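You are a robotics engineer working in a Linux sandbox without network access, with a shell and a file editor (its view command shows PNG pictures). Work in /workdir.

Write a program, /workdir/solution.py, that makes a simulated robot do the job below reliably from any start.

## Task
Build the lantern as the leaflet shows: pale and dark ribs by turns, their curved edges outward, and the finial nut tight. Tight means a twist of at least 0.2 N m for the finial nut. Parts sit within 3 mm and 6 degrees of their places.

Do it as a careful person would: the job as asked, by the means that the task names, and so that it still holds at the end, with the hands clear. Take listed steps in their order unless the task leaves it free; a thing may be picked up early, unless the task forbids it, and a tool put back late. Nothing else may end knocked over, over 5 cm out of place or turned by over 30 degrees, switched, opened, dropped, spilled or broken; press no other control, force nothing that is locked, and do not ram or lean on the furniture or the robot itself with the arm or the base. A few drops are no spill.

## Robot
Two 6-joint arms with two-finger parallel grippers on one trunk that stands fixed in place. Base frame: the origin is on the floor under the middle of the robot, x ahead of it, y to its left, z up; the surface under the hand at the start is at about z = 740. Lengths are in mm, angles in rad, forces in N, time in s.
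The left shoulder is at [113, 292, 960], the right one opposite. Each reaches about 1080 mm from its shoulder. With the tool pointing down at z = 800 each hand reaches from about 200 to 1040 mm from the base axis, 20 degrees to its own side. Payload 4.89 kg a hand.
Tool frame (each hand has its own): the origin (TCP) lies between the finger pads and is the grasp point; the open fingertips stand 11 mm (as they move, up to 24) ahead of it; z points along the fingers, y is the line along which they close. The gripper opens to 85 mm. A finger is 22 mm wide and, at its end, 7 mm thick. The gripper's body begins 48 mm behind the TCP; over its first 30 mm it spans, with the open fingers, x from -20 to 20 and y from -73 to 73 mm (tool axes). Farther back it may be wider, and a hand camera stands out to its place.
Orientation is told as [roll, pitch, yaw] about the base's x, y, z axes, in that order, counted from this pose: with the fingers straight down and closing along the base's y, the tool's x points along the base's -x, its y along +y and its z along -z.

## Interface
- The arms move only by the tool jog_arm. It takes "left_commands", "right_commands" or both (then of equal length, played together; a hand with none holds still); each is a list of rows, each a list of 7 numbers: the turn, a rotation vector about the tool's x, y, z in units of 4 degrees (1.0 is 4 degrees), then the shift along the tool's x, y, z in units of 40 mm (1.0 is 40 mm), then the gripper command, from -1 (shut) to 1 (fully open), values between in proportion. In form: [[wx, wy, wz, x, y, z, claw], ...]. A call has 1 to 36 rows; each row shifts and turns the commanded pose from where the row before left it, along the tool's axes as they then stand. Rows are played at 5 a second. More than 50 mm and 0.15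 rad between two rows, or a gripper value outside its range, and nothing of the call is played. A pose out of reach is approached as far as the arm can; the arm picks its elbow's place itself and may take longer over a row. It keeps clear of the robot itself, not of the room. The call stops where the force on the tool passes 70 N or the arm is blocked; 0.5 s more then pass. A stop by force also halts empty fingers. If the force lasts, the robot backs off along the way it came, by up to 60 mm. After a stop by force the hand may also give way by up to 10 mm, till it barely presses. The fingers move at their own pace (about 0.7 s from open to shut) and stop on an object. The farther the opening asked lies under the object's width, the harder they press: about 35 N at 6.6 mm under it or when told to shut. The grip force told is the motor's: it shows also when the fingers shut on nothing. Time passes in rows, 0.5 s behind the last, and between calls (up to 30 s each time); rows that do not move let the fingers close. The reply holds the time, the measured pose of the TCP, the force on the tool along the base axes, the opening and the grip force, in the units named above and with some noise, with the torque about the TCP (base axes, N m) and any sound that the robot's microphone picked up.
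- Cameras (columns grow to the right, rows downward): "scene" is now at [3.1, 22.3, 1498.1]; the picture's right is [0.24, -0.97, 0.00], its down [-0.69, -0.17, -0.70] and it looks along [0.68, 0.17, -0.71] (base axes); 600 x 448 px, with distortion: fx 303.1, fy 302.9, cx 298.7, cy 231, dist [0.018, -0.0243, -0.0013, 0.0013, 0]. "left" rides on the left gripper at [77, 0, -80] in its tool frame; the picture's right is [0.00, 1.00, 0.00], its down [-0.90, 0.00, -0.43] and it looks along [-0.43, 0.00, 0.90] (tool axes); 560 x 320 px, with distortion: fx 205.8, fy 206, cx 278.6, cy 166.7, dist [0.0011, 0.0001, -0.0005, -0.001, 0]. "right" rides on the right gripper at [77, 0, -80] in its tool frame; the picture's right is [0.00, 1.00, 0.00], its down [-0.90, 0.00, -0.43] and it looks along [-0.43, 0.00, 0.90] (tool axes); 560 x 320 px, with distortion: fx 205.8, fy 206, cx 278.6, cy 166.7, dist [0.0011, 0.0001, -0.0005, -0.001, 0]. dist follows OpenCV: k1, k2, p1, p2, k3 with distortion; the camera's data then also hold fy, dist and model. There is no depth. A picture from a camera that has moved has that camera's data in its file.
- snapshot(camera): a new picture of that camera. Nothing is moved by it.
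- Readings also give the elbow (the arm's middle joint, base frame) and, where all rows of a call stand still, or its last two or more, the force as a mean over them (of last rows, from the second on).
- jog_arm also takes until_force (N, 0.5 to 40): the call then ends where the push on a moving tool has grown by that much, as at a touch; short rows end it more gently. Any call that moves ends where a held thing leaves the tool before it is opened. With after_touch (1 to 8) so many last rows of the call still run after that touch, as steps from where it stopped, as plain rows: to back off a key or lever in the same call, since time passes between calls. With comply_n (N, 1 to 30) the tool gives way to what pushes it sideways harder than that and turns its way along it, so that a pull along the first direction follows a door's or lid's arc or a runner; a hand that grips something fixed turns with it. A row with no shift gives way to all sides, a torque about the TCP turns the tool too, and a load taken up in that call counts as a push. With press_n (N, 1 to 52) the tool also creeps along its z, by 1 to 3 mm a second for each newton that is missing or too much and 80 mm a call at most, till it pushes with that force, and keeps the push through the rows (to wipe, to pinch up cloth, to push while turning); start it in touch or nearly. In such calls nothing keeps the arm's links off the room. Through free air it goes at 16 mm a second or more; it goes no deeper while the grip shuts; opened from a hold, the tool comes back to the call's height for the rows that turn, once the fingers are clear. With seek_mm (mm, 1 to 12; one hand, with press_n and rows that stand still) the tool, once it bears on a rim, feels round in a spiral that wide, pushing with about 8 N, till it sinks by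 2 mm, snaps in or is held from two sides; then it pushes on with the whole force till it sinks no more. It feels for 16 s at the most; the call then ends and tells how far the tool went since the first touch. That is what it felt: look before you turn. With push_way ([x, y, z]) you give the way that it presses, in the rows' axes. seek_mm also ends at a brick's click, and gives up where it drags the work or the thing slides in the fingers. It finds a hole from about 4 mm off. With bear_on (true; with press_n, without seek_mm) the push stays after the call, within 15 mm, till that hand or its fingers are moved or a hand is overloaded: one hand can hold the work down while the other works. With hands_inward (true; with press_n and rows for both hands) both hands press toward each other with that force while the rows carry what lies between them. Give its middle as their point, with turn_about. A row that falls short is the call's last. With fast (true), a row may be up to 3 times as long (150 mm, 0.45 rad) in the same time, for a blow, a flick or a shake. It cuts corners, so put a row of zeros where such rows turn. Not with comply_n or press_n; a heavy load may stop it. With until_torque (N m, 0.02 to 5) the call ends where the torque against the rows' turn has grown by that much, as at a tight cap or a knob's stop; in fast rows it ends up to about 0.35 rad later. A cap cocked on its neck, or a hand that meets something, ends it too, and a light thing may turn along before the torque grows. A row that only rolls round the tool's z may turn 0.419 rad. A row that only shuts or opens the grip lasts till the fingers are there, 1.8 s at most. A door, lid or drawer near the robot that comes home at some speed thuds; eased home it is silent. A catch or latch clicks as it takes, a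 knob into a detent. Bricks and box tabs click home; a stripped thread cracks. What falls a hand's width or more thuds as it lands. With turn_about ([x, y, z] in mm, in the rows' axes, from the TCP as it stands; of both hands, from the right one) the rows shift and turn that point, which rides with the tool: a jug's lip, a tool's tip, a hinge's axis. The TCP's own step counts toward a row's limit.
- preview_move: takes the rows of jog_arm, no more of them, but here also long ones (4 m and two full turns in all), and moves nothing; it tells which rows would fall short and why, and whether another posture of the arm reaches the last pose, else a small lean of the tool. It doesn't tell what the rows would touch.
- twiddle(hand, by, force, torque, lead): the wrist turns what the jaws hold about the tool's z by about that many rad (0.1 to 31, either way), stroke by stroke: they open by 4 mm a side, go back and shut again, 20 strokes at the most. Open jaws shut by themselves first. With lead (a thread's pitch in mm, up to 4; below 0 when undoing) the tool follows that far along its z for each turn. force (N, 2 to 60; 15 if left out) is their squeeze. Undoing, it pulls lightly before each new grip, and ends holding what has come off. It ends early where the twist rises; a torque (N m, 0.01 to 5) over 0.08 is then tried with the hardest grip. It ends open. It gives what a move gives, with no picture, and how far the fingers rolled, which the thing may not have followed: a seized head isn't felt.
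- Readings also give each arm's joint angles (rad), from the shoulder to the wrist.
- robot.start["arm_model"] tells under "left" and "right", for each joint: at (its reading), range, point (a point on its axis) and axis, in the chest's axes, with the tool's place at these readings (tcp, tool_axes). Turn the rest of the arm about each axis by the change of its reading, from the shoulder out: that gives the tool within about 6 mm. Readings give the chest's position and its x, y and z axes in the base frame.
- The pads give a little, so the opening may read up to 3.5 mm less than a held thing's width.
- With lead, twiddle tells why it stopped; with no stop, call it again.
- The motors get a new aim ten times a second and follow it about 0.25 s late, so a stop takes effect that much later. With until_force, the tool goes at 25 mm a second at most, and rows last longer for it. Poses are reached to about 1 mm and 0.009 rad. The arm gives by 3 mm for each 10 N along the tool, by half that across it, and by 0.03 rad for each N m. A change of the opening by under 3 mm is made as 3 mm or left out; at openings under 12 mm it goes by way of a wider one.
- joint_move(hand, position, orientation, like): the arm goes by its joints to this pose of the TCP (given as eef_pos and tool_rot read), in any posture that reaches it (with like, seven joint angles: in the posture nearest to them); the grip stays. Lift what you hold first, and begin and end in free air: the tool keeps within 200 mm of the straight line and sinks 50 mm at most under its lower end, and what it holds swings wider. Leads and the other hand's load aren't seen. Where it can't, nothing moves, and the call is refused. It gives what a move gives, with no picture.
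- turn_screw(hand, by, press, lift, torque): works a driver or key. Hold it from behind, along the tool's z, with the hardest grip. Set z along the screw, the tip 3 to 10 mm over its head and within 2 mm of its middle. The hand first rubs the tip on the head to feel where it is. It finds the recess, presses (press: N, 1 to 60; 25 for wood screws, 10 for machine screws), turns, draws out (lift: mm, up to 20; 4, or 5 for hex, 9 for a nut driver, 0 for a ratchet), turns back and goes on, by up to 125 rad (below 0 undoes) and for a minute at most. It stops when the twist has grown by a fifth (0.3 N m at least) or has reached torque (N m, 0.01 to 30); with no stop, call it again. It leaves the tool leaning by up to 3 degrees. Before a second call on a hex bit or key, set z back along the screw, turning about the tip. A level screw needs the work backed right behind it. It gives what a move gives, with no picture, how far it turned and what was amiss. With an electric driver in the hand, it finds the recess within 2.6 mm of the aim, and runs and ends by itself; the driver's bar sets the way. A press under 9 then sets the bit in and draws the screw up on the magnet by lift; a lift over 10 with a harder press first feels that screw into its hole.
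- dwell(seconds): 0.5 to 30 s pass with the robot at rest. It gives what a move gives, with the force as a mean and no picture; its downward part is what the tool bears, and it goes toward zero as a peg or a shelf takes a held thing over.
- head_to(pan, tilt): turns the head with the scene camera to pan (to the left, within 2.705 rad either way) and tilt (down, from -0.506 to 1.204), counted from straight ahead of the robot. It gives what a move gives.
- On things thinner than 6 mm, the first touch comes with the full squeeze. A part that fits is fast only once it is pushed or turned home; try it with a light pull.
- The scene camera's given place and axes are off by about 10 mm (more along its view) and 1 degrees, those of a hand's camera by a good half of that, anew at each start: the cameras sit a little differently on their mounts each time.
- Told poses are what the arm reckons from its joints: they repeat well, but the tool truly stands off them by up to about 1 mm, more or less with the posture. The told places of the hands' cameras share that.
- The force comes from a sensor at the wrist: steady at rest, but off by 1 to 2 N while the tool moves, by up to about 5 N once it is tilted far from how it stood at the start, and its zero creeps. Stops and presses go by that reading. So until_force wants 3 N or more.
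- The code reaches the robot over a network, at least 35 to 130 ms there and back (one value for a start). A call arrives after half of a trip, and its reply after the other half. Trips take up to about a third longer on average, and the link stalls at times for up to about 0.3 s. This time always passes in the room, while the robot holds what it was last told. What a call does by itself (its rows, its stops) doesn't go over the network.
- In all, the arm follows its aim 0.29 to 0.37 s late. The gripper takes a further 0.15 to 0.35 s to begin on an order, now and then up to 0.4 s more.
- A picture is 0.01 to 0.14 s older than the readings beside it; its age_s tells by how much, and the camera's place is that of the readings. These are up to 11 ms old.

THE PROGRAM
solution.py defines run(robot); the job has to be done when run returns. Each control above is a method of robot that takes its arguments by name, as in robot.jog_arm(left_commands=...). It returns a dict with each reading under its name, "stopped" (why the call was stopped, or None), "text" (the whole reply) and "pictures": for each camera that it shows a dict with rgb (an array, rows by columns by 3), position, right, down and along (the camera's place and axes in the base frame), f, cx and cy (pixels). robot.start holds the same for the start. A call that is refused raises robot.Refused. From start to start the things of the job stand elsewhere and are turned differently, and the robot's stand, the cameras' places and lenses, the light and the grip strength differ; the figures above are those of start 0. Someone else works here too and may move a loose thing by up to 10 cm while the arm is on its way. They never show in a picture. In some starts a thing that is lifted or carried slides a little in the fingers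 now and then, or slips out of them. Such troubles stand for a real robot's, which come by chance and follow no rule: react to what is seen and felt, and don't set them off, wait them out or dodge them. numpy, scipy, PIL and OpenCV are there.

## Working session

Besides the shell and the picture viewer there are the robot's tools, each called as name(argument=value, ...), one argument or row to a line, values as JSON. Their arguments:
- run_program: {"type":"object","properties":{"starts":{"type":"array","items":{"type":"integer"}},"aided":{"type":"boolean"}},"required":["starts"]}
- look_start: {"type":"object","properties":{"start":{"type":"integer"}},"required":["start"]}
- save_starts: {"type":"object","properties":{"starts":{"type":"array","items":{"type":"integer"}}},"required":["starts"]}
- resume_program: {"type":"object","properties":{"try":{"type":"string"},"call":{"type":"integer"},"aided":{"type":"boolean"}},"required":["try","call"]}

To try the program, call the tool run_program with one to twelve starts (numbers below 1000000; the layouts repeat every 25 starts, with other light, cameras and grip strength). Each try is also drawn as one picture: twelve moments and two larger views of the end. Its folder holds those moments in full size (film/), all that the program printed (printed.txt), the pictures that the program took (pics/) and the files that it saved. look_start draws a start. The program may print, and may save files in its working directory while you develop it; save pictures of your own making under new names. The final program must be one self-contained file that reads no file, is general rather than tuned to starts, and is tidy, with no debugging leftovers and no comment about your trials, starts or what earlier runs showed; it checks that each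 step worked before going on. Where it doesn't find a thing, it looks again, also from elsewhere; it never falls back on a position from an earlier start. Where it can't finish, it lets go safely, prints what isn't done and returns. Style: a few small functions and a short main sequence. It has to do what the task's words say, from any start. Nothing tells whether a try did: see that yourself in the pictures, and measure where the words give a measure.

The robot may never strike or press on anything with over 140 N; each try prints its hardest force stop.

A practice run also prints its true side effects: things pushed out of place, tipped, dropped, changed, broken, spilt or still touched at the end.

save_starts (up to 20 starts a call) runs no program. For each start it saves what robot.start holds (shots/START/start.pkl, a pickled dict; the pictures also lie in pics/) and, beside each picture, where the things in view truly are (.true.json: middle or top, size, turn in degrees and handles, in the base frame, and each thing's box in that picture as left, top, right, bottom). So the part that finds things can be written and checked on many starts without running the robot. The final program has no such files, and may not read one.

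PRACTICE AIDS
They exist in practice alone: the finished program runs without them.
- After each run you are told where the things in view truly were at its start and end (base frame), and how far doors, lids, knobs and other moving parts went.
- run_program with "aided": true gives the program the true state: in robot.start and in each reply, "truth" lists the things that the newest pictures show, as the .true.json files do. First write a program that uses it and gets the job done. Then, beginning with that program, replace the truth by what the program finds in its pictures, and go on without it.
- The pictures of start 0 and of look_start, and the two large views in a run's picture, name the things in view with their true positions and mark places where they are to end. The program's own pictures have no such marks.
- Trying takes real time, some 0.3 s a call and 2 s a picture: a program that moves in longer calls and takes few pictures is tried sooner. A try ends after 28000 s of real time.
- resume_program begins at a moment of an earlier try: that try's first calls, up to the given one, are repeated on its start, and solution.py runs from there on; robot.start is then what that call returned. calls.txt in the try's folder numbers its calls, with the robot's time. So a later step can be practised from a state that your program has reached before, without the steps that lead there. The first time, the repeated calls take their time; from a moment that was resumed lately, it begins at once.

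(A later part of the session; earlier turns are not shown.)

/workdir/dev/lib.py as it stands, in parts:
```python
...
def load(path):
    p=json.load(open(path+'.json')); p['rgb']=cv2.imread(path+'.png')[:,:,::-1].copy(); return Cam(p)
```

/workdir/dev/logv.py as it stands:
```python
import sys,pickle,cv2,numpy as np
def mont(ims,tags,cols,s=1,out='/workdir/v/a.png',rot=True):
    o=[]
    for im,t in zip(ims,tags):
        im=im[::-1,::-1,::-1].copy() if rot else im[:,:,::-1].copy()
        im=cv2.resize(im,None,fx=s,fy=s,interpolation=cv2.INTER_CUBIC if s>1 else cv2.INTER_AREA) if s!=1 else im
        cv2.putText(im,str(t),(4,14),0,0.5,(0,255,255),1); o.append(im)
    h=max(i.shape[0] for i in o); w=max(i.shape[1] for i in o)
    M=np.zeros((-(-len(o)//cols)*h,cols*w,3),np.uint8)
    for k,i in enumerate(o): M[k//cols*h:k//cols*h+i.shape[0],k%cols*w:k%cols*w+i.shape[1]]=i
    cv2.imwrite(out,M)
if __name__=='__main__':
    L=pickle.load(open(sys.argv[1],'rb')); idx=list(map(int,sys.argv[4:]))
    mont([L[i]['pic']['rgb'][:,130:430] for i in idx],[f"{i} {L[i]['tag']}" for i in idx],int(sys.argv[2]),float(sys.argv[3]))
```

```bash
cd /workdir
python3 -c "
import sys,glob,pickle; sys.path.insert(0,'dev')
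from logv import *
L=pickle.load(open('runs/011_start102/log.pkl','rb'))
mont([l['pic']['rgb'] for l in L[:15]],[l['tag'] for l in L],3,1)
for f in sorted(glob.glob('runs/01[12]_*/log.pkl')):
    L=pickle.load(open(f,'rb'))
    print(f[9:17],{(tuple(t['centre']),t['yaw']) for l in L for t in l['truth'] if 'leaflet' in t['name']},{t['name'] for l in L for t in l['truth'] if not any(k in t['name'] for k in ('rib','lantern','label','puck','ring','nut','shade','crown'))})
"
```

```text
start100 {((1005.0, 36.0, 873.0), -132.0)} set()
start102 {((983.0, -20.0, 873.0), -135.0)} {'badge tin', 'dice pack'}
start106 {((925.0, -13.0, 873.0), -137.0)} {'badge tin', 'dice pack'}
start108 {((1001.0, 102.0, 873.0), -139.0)} {'badge tin', 'dice pack'}
start101 set() set()
start104 set() set()
start105 set() {'badge tin', 'dice pack'}
start107 set() set()
start112 {((901.0, -61.0, 873.0), -134.0)} {'badge tin', 'dice pack'}
start113 {((1040.0, 93.0, 873.0), -134.0)} {'dice pack'}
start114 {((972.0, 148.0, 873.0), -136.0)} set()
start117 set() set()
start118 {((989.0, -4.0, 873.0), -135.0)} {'badge tin', 'dice pack'}
start120 set() set()
start121 set() {'motor lead', 'dice pack'}
start123 {((997.0, 75.0, 873.0), -134.0)} {'badge tin', 'dice pack'}
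```

View /workdir/v/a.png

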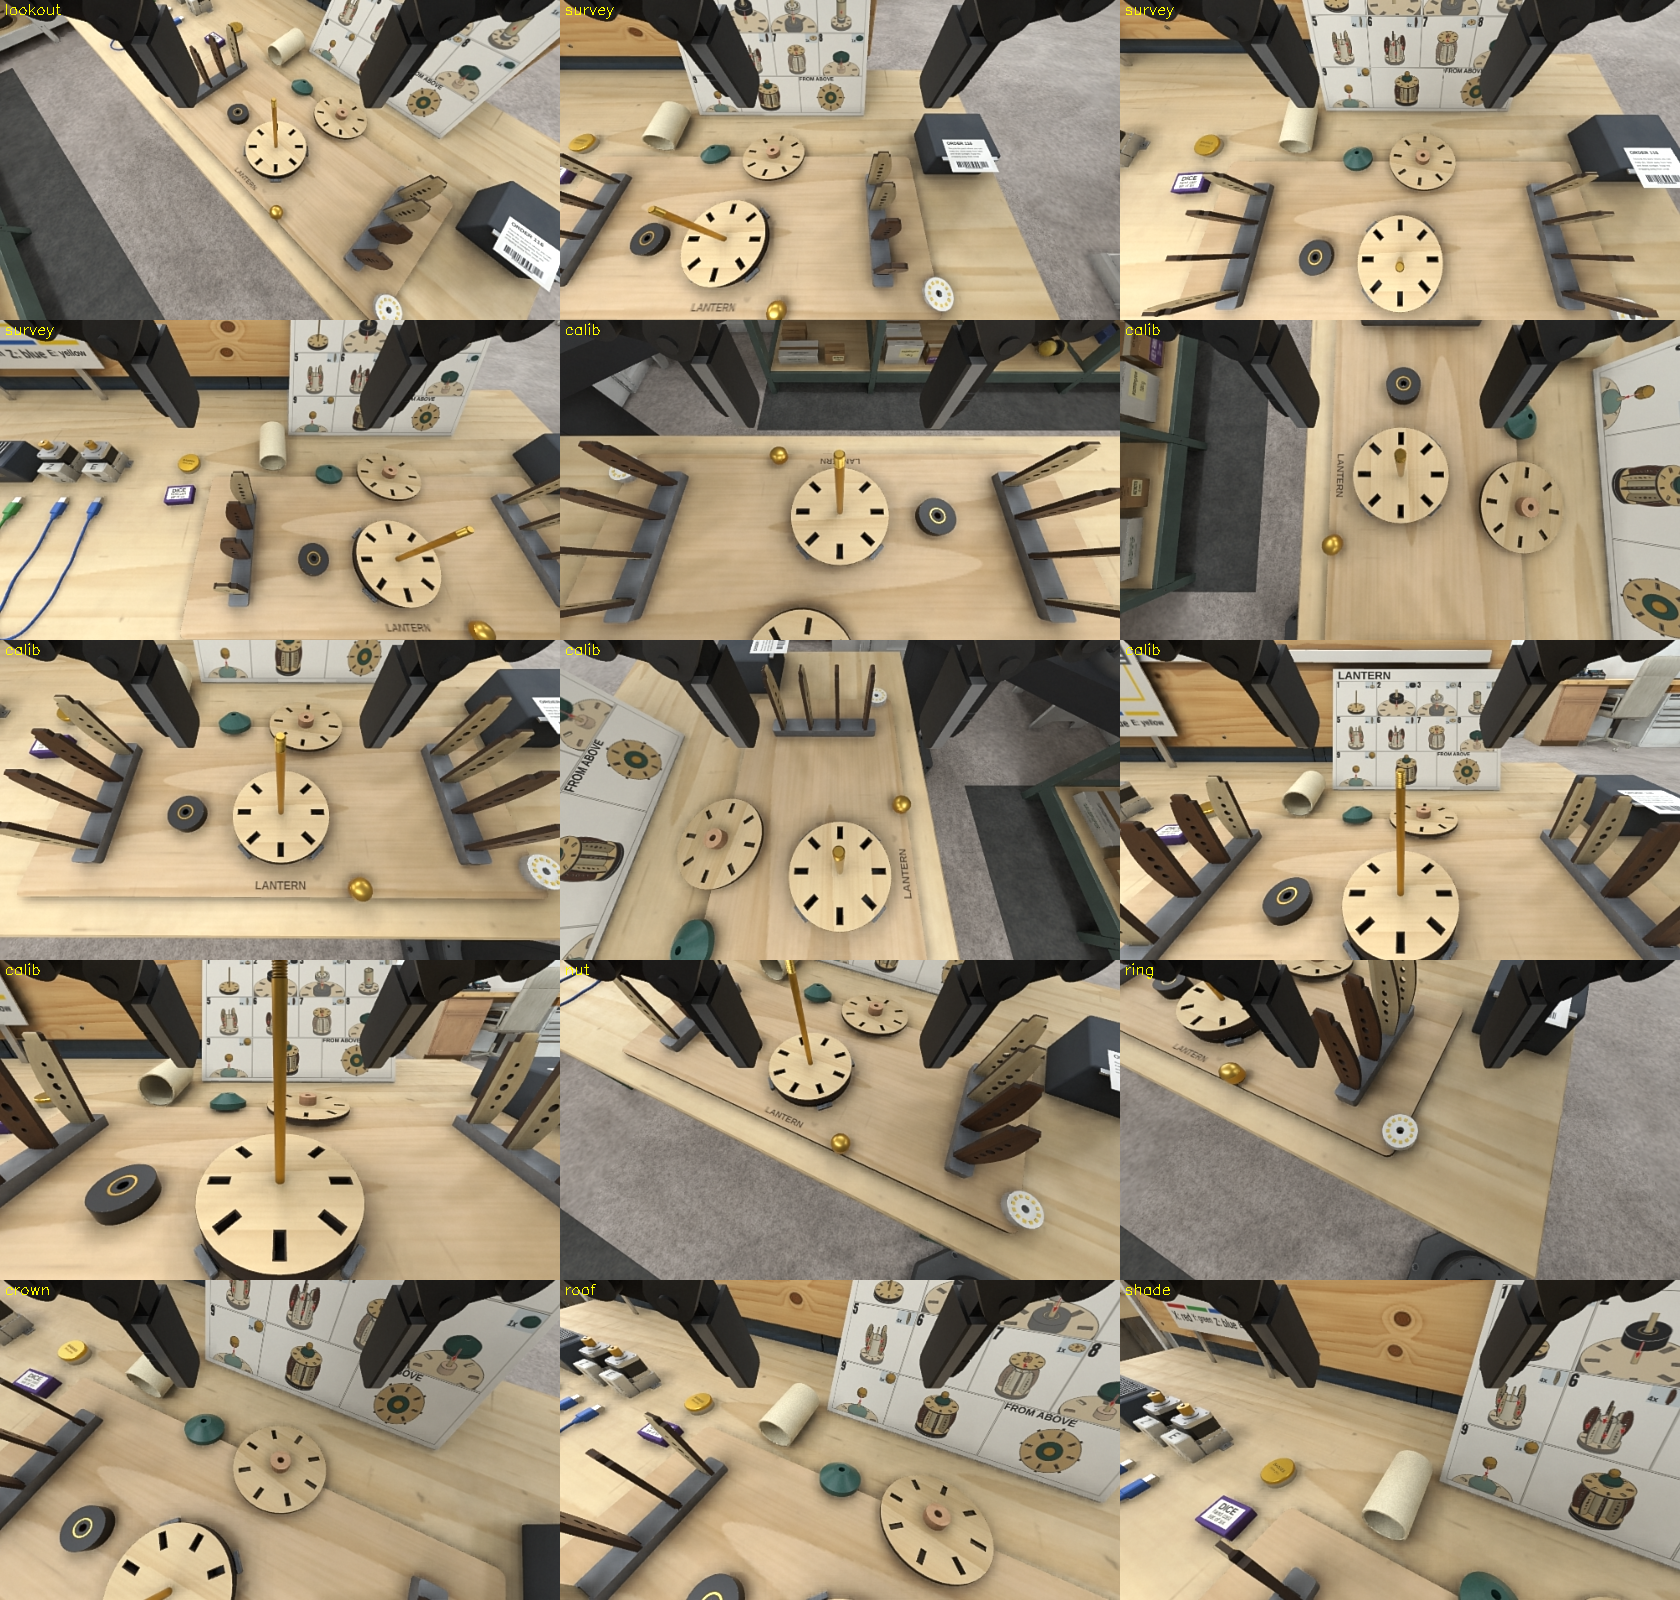

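```bash
cd /workdir && ls -la . src dev && cat src/a_geom.py
```

```text
.:
total 52
drwxr-xr-x  9 agent agent  4096 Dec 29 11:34 .
drwxr-xr-x 22 root  root   4096 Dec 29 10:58 ..
drwxr-xr-x  2 agent agent  4096 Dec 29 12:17 dev
drwxr-xr-x  2 agent agent  4096 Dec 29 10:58 pics
drwxr-xr-x 26 agent agent  4096 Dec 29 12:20 runs
drwxr-xr-x 32 agent agent  4096 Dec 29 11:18 shots
-rw-r--r--  1 agent agent 11438 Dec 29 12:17 solution.py
drwxr-xr-x  2 agent agent  4096 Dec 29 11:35 src
drwxr-xr-x  3 agent agent  4096 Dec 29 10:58 start0
drwxr-xr-x  2 agent agent  4096 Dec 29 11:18 v

dev:
total 72
drwxr-xr-x 2 agent agent 4096 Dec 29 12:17 .
drwxr-xr-x 9 agent agent 4096 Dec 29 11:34 ..
-rw-r--r-- 1 agent agent 1430 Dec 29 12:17 c1.py
-rw-r--r-- 1 agent agent  628 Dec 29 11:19 e1.py
-rw-r--r-- 1 agent agent 1277 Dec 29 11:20 e2.py
-rw-r--r-- 1 agent agent  819 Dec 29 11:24 e3.py
-rw-r--r-- 1 agent agent  944 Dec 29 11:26 e4.py
-rw-r--r-- 1 agent agent 2692 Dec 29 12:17 head.py
-rw-r--r-- 1 agent agent 1054 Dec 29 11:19 lib.py
-rw-r--r-- 1 agent agent  852 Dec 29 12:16 logv.py
-rw-r--r-- 1 agent agent  652 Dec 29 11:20 mont.py
-rw-r--r-- 1 agent agent 1965 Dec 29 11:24 mot.py
-rw-r--r-- 1 agent agent 1033 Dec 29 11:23 rect.py
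-rw-r--r-- 1 agent agent 7488 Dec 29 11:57 t1.py
-rw-r--r-- 1 agent agent  961 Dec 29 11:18 tab.py
-rw-r--r-- 1 agent agent  401 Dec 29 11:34 truth.py
-rw-r--r-- 1 agent agent  263 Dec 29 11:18 up.py

src:
total 16
drwxr-xr-x 2 agent agent 4096 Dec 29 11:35 .
drwxr-xr-x 9 agent agent 4096 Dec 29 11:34 ..
-rw-r--r-- 1 agent agent 7316 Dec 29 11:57 a_geom.py
"""Builds the lantern of the leaflet with the left hand.

Lengths are in mm and angles in rad. A pose is a 4x4 matrix. A part's own frame has its origin
in the middle of its underside and z along its axis; a rib's x points to its curved edge.
"""
import cv2
import numpy as np
from scipy import ndimage
from scipy.optimize import least_squares
from scipy.spatial.transform import Rotation

X, Y, Z = np.eye(3)
DEG = np.pi / 180

# The kit: radius and height of the round parts, and the height of their seats over the foot's top.
SIZE = {"puck": (25.5, 17), "ring": (21, 12), "shade": (29.5, 98),
        "crown": (66, 20), "roof": (29, 22), "nut": (13.5, 24)}
SEAT = {"puck": 0, "ring": 17, "shade": 0, "crown": 100, "roof": 120, "nut": 142}
FOOT_HEIGHT, BOARD_HEIGHT = 26, 10
ROD_RADIUS, ROD_TOP = 3.5, 154
BOSS_RADIUS, DISC_HEIGHT = 14, 6
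SLOT_CIRCLE = 50
RIB_HEIGHT, RIB_TAB, RIB_SHOULDER = 124, 15, 115

# The left arm: its upright axis at shoulder height, its links and its wrist.
SHOULDER = np.array([60.0, 420.0, 960.0])
UPPER_ARM, FOREARM, WRIST, WRIST_OFFSET, TOOL_LENGTH = 425, 392, 100, 134, 242
TWIST_LIMIT = 2.9


class Trouble(Exception):
    """A step didn't work."""


# ---------------------------------------------------------------- poses

def norm(v):
    return np.linalg.norm(v, axis=-1)


def unit(v):
    return np.asarray(v, float) / norm(v)[..., None]


def pose(shift=(0, 0, 0), turn=(0, 0, 0)):
    T = np.eye(4)
    T[:3, :3], T[:3, 3] = Rotation.from_rotvec(np.array(turn, float)).as_matrix(), shift
    return T


def frame(origin, z, x):
    """The pose with this z axis whose x axis comes nearest to x."""
    y = unit(np.cross(z, x))
    T = pose(origin)
    T[:3, :3] = np.c_[np.cross(y, unit(z)), y, unit(z)]
    return T


def inv(T):
    return np.linalg.inv(T)


def apply(T, points):
    return np.asarray(points, float) @ T[:3, :3].T + T[:3, 3]


def turn_of(T):
    return Rotation.from_matrix(T[:3, :3]).as_rotvec()


def heading(angle):
    return np.array([np.cos(angle), np.sin(angle), 0.0])


def hand_pose(point, yaw, lean=0.0, roll=0.0):
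    """The tool at a point, fingers down, then swung toward yaw by lean; its camera lies behind."""
    return pose(point, Z * yaw) @ pose(turn=X * roll) @ pose(turn=Y * (np.pi - lean))


# ---------------------------------------------------------------- the arm's shape and reach

def wrist_axes(point, z):
    """The wrist's middle, the normal of the arm's plane and the axis of the fifth joint."""
    middle = point - TOOL_LENGTH * z
    x, y, _ = middle - SHOULDER
    side = heading(np.arctan2(y, x) + np.arcsin(min(1, WRIST_OFFSET / np.hypot(x, y))) + np.pi / 2)
    return middle, side, unit(np.cross(z, side))


def twist_of(T):
    """The angle of the last joint at this pose."""
    fifth = wrist_axes(T[:3, 3], T[:3, 2])[2]
    return np.arctan2(-fifth @ T[:3, 1], -fifth @ T[:3, 0])


def with_twist(point, z, twist):
    return frame(point, z, -wrist_axes(point, z)[2]) @ pose(turn=-Z * twist)


def spare_reach(T):
    """How much farther the arm could stretch at this pose."""
    middle, side, fifth = wrist_axes(T[:3, 3], T[:3, 2])
    return UPPER_ARM + FOREARM - norm(middle - WRIST * fifth + WRIST_OFFSET * side - SHOULDER)


def reachable(T):
    return spare_reach(T) > 5 and abs(twist_of(T)) < TWIST_LIMIT


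def beads(start, end, radius, count):
    """Balls (x, y, z, radius) along a line."""
    return np.c_[np.linspace(start, end, count), np.full(count, radius)]


def block(xs, ys, zs, radius=0.0):
    grid = np.stack(np.meshgrid(xs, ys, zs), -1).reshape(-1, 3)
    return np.c_[grid, np.full(len(grid), radius)]


def arm_balls(T):
    middle, side, fifth = wrist_axes(T[:3, 3], T[:3, 2])
    knee = middle - WRIST * fifth
    end = knee + WRIST_OFFSET * side
    span = min(norm(end - SHOULDER), UPPER_ARM + FOREARM)
    along = unit(end - SHOULDER)
    part = (span ** 2 + UPPER_ARM ** 2 - FOREARM ** 2) / (2 * span)
    elbow = SHOULDER + part * along + np.sqrt(max(0, UPPER_ARM ** 2 - part ** 2)) * np.cross(along, side)
    return np.vstack([beads(middle, knee - 22 * fifth, 43, 7), beads(knee, end + 22 * side, 43, 8),
                      beads(end, elbow, 43, 14)])


def fingertip(gap):
    """How far the fingertips stand ahead of the TCP at this opening."""
    return np.sqrt(57.15 ** 2 - (gap / 2 - 5.4) ** 2) - 32.7


def finger_balls(gap):
    tip, y = fingertip(gap), gap / 2
    one = np.vstack([block([-10, -3, 3, 10], [y + 1, y + 6], tip - np.arange(1, 38, 6), 1),
                     block([-4, 4], [y + 9], tip - np.arange(11, 38, 6), 4),
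                     block([-8, 0, 8], [y + 6, y + 15, y + 24], [tip - 47], 8),
                     beads([0, y + 24, tip - 50], [0, 62, -72 - gap / 4], 8, 7)])
    return np.vstack([one, one * [1, -1, 1, 1]])


BODY_BALLS = np.vstack([block([-10, 0, 10], [-24, -12, 0, 12, 24], [-58], 10),
                        block([-8, 8], [-32, -16, 0, 16, 32], [-74, -90], 12),
                        beads([0, 0, -125], [0, 0, -260], 40, 10),
                        block([-50, -40], [-11, 0, 11], [-91, -104, -118], 8),
                        beads([38, 0, -122], [72, 0, -110], 9, 4), beads([84, -5, -100], [84, 5, -100], 20, 2)])


def part_balls(kind):
    """A carried part as balls in its own frame."""
    if kind == "rib":
        return block([-9, 4, 17], [0], np.linspace(4, RIB_HEIGHT - 4, 14), 4)
    radius, height = SIZE[kind]
    rim = (radius - 3) * np.array([heading(a) for a in np.linspace(0, 2 * np.pi, int(radius), endpoint=False)])
    top = DISC_HEIGHT if kind == "crown" else height
    return np.vstack([np.c_[rim + Z * z, np.full(len(rim), 3)] for z in np.linspace(3, top - 3, 2 + top // 15)])


def moved(T, balls):
    return np.c_[apply(T, balls[:, :3]), balls[:, 3]]


# ---------------------------------------------------------------- things to keep clear of

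def box(T, low, high):
    return inv(T @ pose(np.add(low, high) / 2)), np.subtract(high, low) / 2


def drum(T, radius, low, high):
    return inv(T @ pose(Z * (low + high) / 2)), np.array([radius, (high - low) / 2])


def solids_of(kind, T):
    if kind == "rib":
        return [box(T, (-14, -3, 0), (21, 3, RIB_HEIGHT))]
    if kind == "crown":
        return [drum(T, SIZE[kind][0], 0, DISC_HEIGHT), drum(T, BOSS_RADIUS, 0, SIZE[kind][1])]
    return [drum(T, SIZE[kind][0], 0, SIZE[kind][1])]


def clearance(balls, solids):
    """The least distance between these balls and these boxes and drums."""
    least = np.inf
    for to_solid, half in solids:
        p = np.abs(apply(to_solid, balls[:, :3]))
        out = (p if len(half) == 3 else np.c_[np.hypot(p[:, 0], p[:, 1]), p[:, 2]]) - half
        least = min(least, (norm(np.maximum(out, 0)) + np.minimum(out.max(1), 0) - balls[:, 3]).min())
    return least


def between(A, B, step=40, angle=0.12):
    """Tool poses from A (left out) to B, such that the last joint keeps within its range."""
    a, b = twist_of(A), twist_of(B)
    swing = norm(A[:3, 2] - B[:3, 2])
    count = int(max(norm(B[:3, 3] - A[:3, 3]) / step, (norm(turn_of(inv(A) @ B)) + swing / 4) / angle,
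                    abs(b - a) / angle)) + 1
    return [with_twist(A[:3, 3] * (1 - s) + B[:3, 3] * s, unit(A[:3, 2] * (1 - s) + B[:3, 2] * s), a + (b - a) * s)
            for s in np.arange(1, count + 1) / count]
```

```bash
cd /workdir && cat dev/t1.py
```

```text
np.set_printoptions(suppress=True,precision=1)
class Hand:
    def __init__(s,robot,side):
        s.robot,s.side=robot,side; s.read(robot.start); s.aim=s.T.copy(); s.claw=1.0
    def read(s,r):
        s.reply=r; h=s.side
        s.T=pose(r[h+'_eef_pos'],Rotation.from_euler('xyz',r[h+'_tool_rot']).as_rotvec())@pose(turn=Y*np.pi)
        s.gap=r[h+'_finger_gap']; s.force=np.array(r[h+'_contact_force'])
        for l in r['text'].split('\n'):
            if not l.startswith(('t:','left_','right_','chest','head','left joints allow','right joints allow','taken')): print('   NOTE',l[:400])
    def show(s,tag):
        r=s.reply;h=s.side
        print(tag,s.T[:3,3],'err',s.T[:3,3]-s.aim[:3,3],'F',r[h+'_contact_force'],'M',r[h+'_moment'],'gap',s.gap,r[h+'_finger_force'],'t',r['t'],r['stopped'])
    def play(s,poses,**k):
        for i in range(0,len(poses),36):
            rows=[]
            for T in poses[i:i+36]:
                D=inv(s.aim)@T; rows.append([*map(float,turn_of(D)/(4*DEG)),*map(float,D[:3,3]/40),s.claw]); s.aim=T
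            s.read(s.robot.jog_arm(**{s.side+'_commands':rows},**k))
            if s.reply['stopped'] or 'press_n' in k: s.aim=s.T.copy(); return False
        return True
    def go(s,*Ts,step=40,**k):
        P=[];A=s.aim
        for T in Ts: P+=between(A,T,step); A=T
        ok=s.play(P,**k)
        if ok and norm(s.T[:3,3]-A[:3,3])>2 and not k:
            s.show('short'); s.aim=s.T.copy(); s.play(between(s.aim,A))
        return ok
    def grip(s,g):
        s.claw=float(g/42.5-1); s.play([s.aim]); s.show('grip')
    def snap(s,tag=''):
        r=s.robot.snapshot(camera=s.side); s.truth=r.get('truth')
        LOG.append(dict(tag=tag,T=s.T,gap=s.gap,pic=r['pictures'][s.side],truth=s.truth)); print('snap',len(LOG)-1,tag)
    def settle(s,T,point):
        for i in range(5):
            e=apply(T,point)-apply(s.T,point)
            if norm(e[:2])<.45: break
            s.play([pose(e*.8)@s.aim])
        print('settle',i,apply(T,point)-apply(s.T,point))
    def high(s,T,z=1040):
        H=T.copy(); H[2,3]=max(z,T[2,3])
        while spare_reach(H)<10: H[:2,3]-=5*unit(H[:2,3]-SHOULDER[:2])
        return H
    def via(s,T,z=1040): s.go(s.high(s.aim,z),s.high(T,z),T)
LOG=[]
def grasp(kind,yaw,lean,height):
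    w={'crown':28}.get(kind) or 2*SIZE[kind][0]
    x=9*np.clip(lean/.45,-1,1)
    return hand_pose(Z*(height+(11-abs(x))*abs(np.sin(lean))),yaw,lean)@pose([-x,0,-fingertip(w)]),w
def thing(H,name):
    for t in H.truth:
        if name in t['name']: print('   TRUE',t['name'],t['centre'],t['yaw'],t['tilt'],t['foot_top_z'])
def run(robot):
    import pickle
    try: main(robot)
    finally: pickle.dump(LOG,open('log.pkl','wb'))
def main(robot):
    H=Hand(robot,'left'); R=Hand(robot,'right')
    R.play([pose(np.array([-150,-400,50])*k/12)@R.T for k in range(1,13)])
    F=pose([728.3,290.2,776])
    tr={t['name'].split()[-1]:t for t in robot.start['truth']}
    ribs=[t for t in robot.start['truth'] if 'rib' in t['name']]
    def place_of(t):
        if 'rib' in t['name']: return pose([*t['centre'][:2],751],Z*t['yaw']*DEG)
        return pose([*t['centre'][:2],t['foot_top_z'][0]])
    W={k:solids_of(k,place_of(tr[k])) for k in SIZE}
    for i,t in enumerate(ribs): W[i]=solids_of('rib',place_of(t))
    B=F@pose(turn=Z*-135*DEG)
    W['fix']=[drum(F,66,-26,0),drum(F,3.5,0,154),box(B,(-272,-60,-26),(-244,130,-10)),box(B,(244,-60,-26),(272,130,-10))]
    def do(k,lean,height):
        P=place_of(tr[k]); del W[k]; S=sum(W.values(),[])
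        def score(y):
            G,w=grasp(k,y,lean,height); T=P@G
            if not reachable(T) or not reachable(pose(Z*40)@T): return -99
            return min(clearance(np.vstack([moved(pose(Z*d)@T,np.vstack([BODY_BALLS,finger_balls(min(85,w+18))])),arm_balls(pose(Z*d)@T)]),S) for d in (0,30,60))
        ys=np.arange(-180,180,10)*DEG; sc=[min(score(y),20)-abs(y+.5) for y in ys]; y=ys[np.argmax(sc)]
        G,w=grasp(k,y,lean,height); print('==',k,y/DEG,max(sc))
        T=P@G; H.claw=min(85,w+18)/42.5-1
        H.via(pose(Z*50)@T); H.snap(k+' pre'); H.go(T,step=10,until_force=8); H.show('down'); H.snap(k+' at')
        H.grip(0); H.snap(k+' closed'); G=inv(P)@H.T
        H.go(pose(Z*40)@H.aim); H.show('lift'); H.snap(k+' lifted')
        yaw=-45*DEG-y
        if k=='crown': print('crown yaw',tr[k]['yaw']); yaw=(np.round((tr[k]['yaw']*DEG+yaw)/(np.pi/4))*np.pi/4)-tr[k]['yaw']*DEG
        at=lambda z: F@pose(Z*z,Z*yaw)@G
        H.via(at(158),1060 if k=='shade' else 1020); H.settle(at(158),inv(G)[:3,3]); H.snap(k+' hover')
        if k=='nut': return at
        ok=H.go(pose(-Z*14)@H.aim,step=3,until_force=4); H.show('enter')
        if not ok: ok=H.go(pose(-Z*8)@H.aim,step=3,until_force=5); H.show('enter2')
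        if not ok:
            H.play([H.aim]*3,press_n=8,seek_mm=5,push_way=list(map(float,-H.T[2,:3]))); H.show('seek')
        H.snap(k+' entered')
        d=H.T[2,3]-at(SEAT[k])[2,3]
        if k in('shade','crown'):
            H.go(pose(-Z*(d-{'shade':33,'crown':12}[k]))@H.aim,step=10,until_force=8); H.snap(k+' near'); d=H.T[2,3]-at(SEAT[k])[2,3]
        H.go(pose(-Z*(d+4))@H.aim,step=10,until_force=8); H.show('seat %.1f'%(H.T[2,3]-at(SEAT[k])[2,3])); H.snap(k+' seat')
        H.grip(min(85,w+14)); H.go(H.aim@pose([0,0,-50]),pose(Z*50)@H.aim@pose([0,0,-70])); H.snap(k+' done'); thing(H,k)
    def rib(i,a):
        t=ribs[i]; P=place_of(t)@pose([RIBX,0,0]); print('== rib',t['name'],t['centre'],a)
        flip=abs(a)<10
        for lean in (0,10,15,20,25):
            G=hand_pose([0,0,97],0 if flip else np.pi,lean*DEG*(1 if flip else -1))@pose([0,0,-24.3])
            if reachable(pose(Z*25)@P@G): break
        T=P@G; H.claw=24/42.5-1; print('lean',lean,twist_of(T))
        H.via(H.high(T,T[2,3]+45),1020); H.snap('rib pre'); H.go(pose(Z*32)@T,T,step=10,until_force=8); H.show('down')
        H.grip(0); H.snap('rib closed'); G=inv(P)@H.T
        H.go(pose(Z*22)@H.aim,step=8); H.show('lift'); H.snap('rib lifted')
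        at=lambda z,r=50: F@pose(turn=Z*a*DEG)@pose([r,0,z])@G
        H.go(H.high(H.aim,1060),H.high(at(3),1060),at(40,56),at(3)); H.settle(at(3),inv(G)[:3,3]); H.snap('rib hover')
        ok=H.go(pose(-Z*22)@H.aim,step=3,until_force=5); H.show('in %.1f'%(H.T[2,3]-at(-15)[2,3]))
        if H.T[2,3]-at(-15)[2,3]>5:
            H.play([H.aim]*3,press_n=8,seek_mm=4,push_way=list(map(float,-H.T[2,:3]))); H.show('seek %.1f'%(H.T[2,3]-at(-15)[2,3]))
        H.snap('rib seat'); H.grip(20); H.go(pose(Z*60)@H.aim); H.snap('rib done')
        for t in H.truth:
            if 'rib' in t['name'] and norm(np.array(t['centre'][:2])-F[:2,3])<100: print('   TRUE',t['name'],t['centre'],t['yaw'],t['tilt'],t['foot_top_z'])
        del W[i]
    do('puck',40*DEG,2); do('ring',40*DEG,2); do('shade',33*DEG,70)
    order=sorted(range(8),key=lambda i:('dark' in ribs[i]['name'],ribs[i]['centre'][0]))
    for i,a in zip(order,[90,180,0,-90,45,135,-135,-45]):
        rib(i,a)
    W['fix'].append(drum(F,72,0,120)); H.via(hand_pose([728,290,1000],-.8)); H.snap('ribs'); H.via(hand_pose([728,290,1000],.8)); H.snap('ribs')
    do('crown',0,8); do('roof',0,1.5)
    at=do('nut',0,2)
    H.go(pose(-Z*14)@H.aim,step=3,until_force=4); H.show('nut touch')
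    for i in range(4):
        H.read(robot.twiddle(hand='left',by=31,force=15,torque=0.3,lead=1.25)); H.show('twiddle'); H.snap('nut'); thing(H,'nut')
        if H.reply['stopped']: break
    H.aim=H.T.copy(); H.grip(50); H.go(pose(Z*80)@H.aim); H.snap('end')
RIBX=-3.5
```

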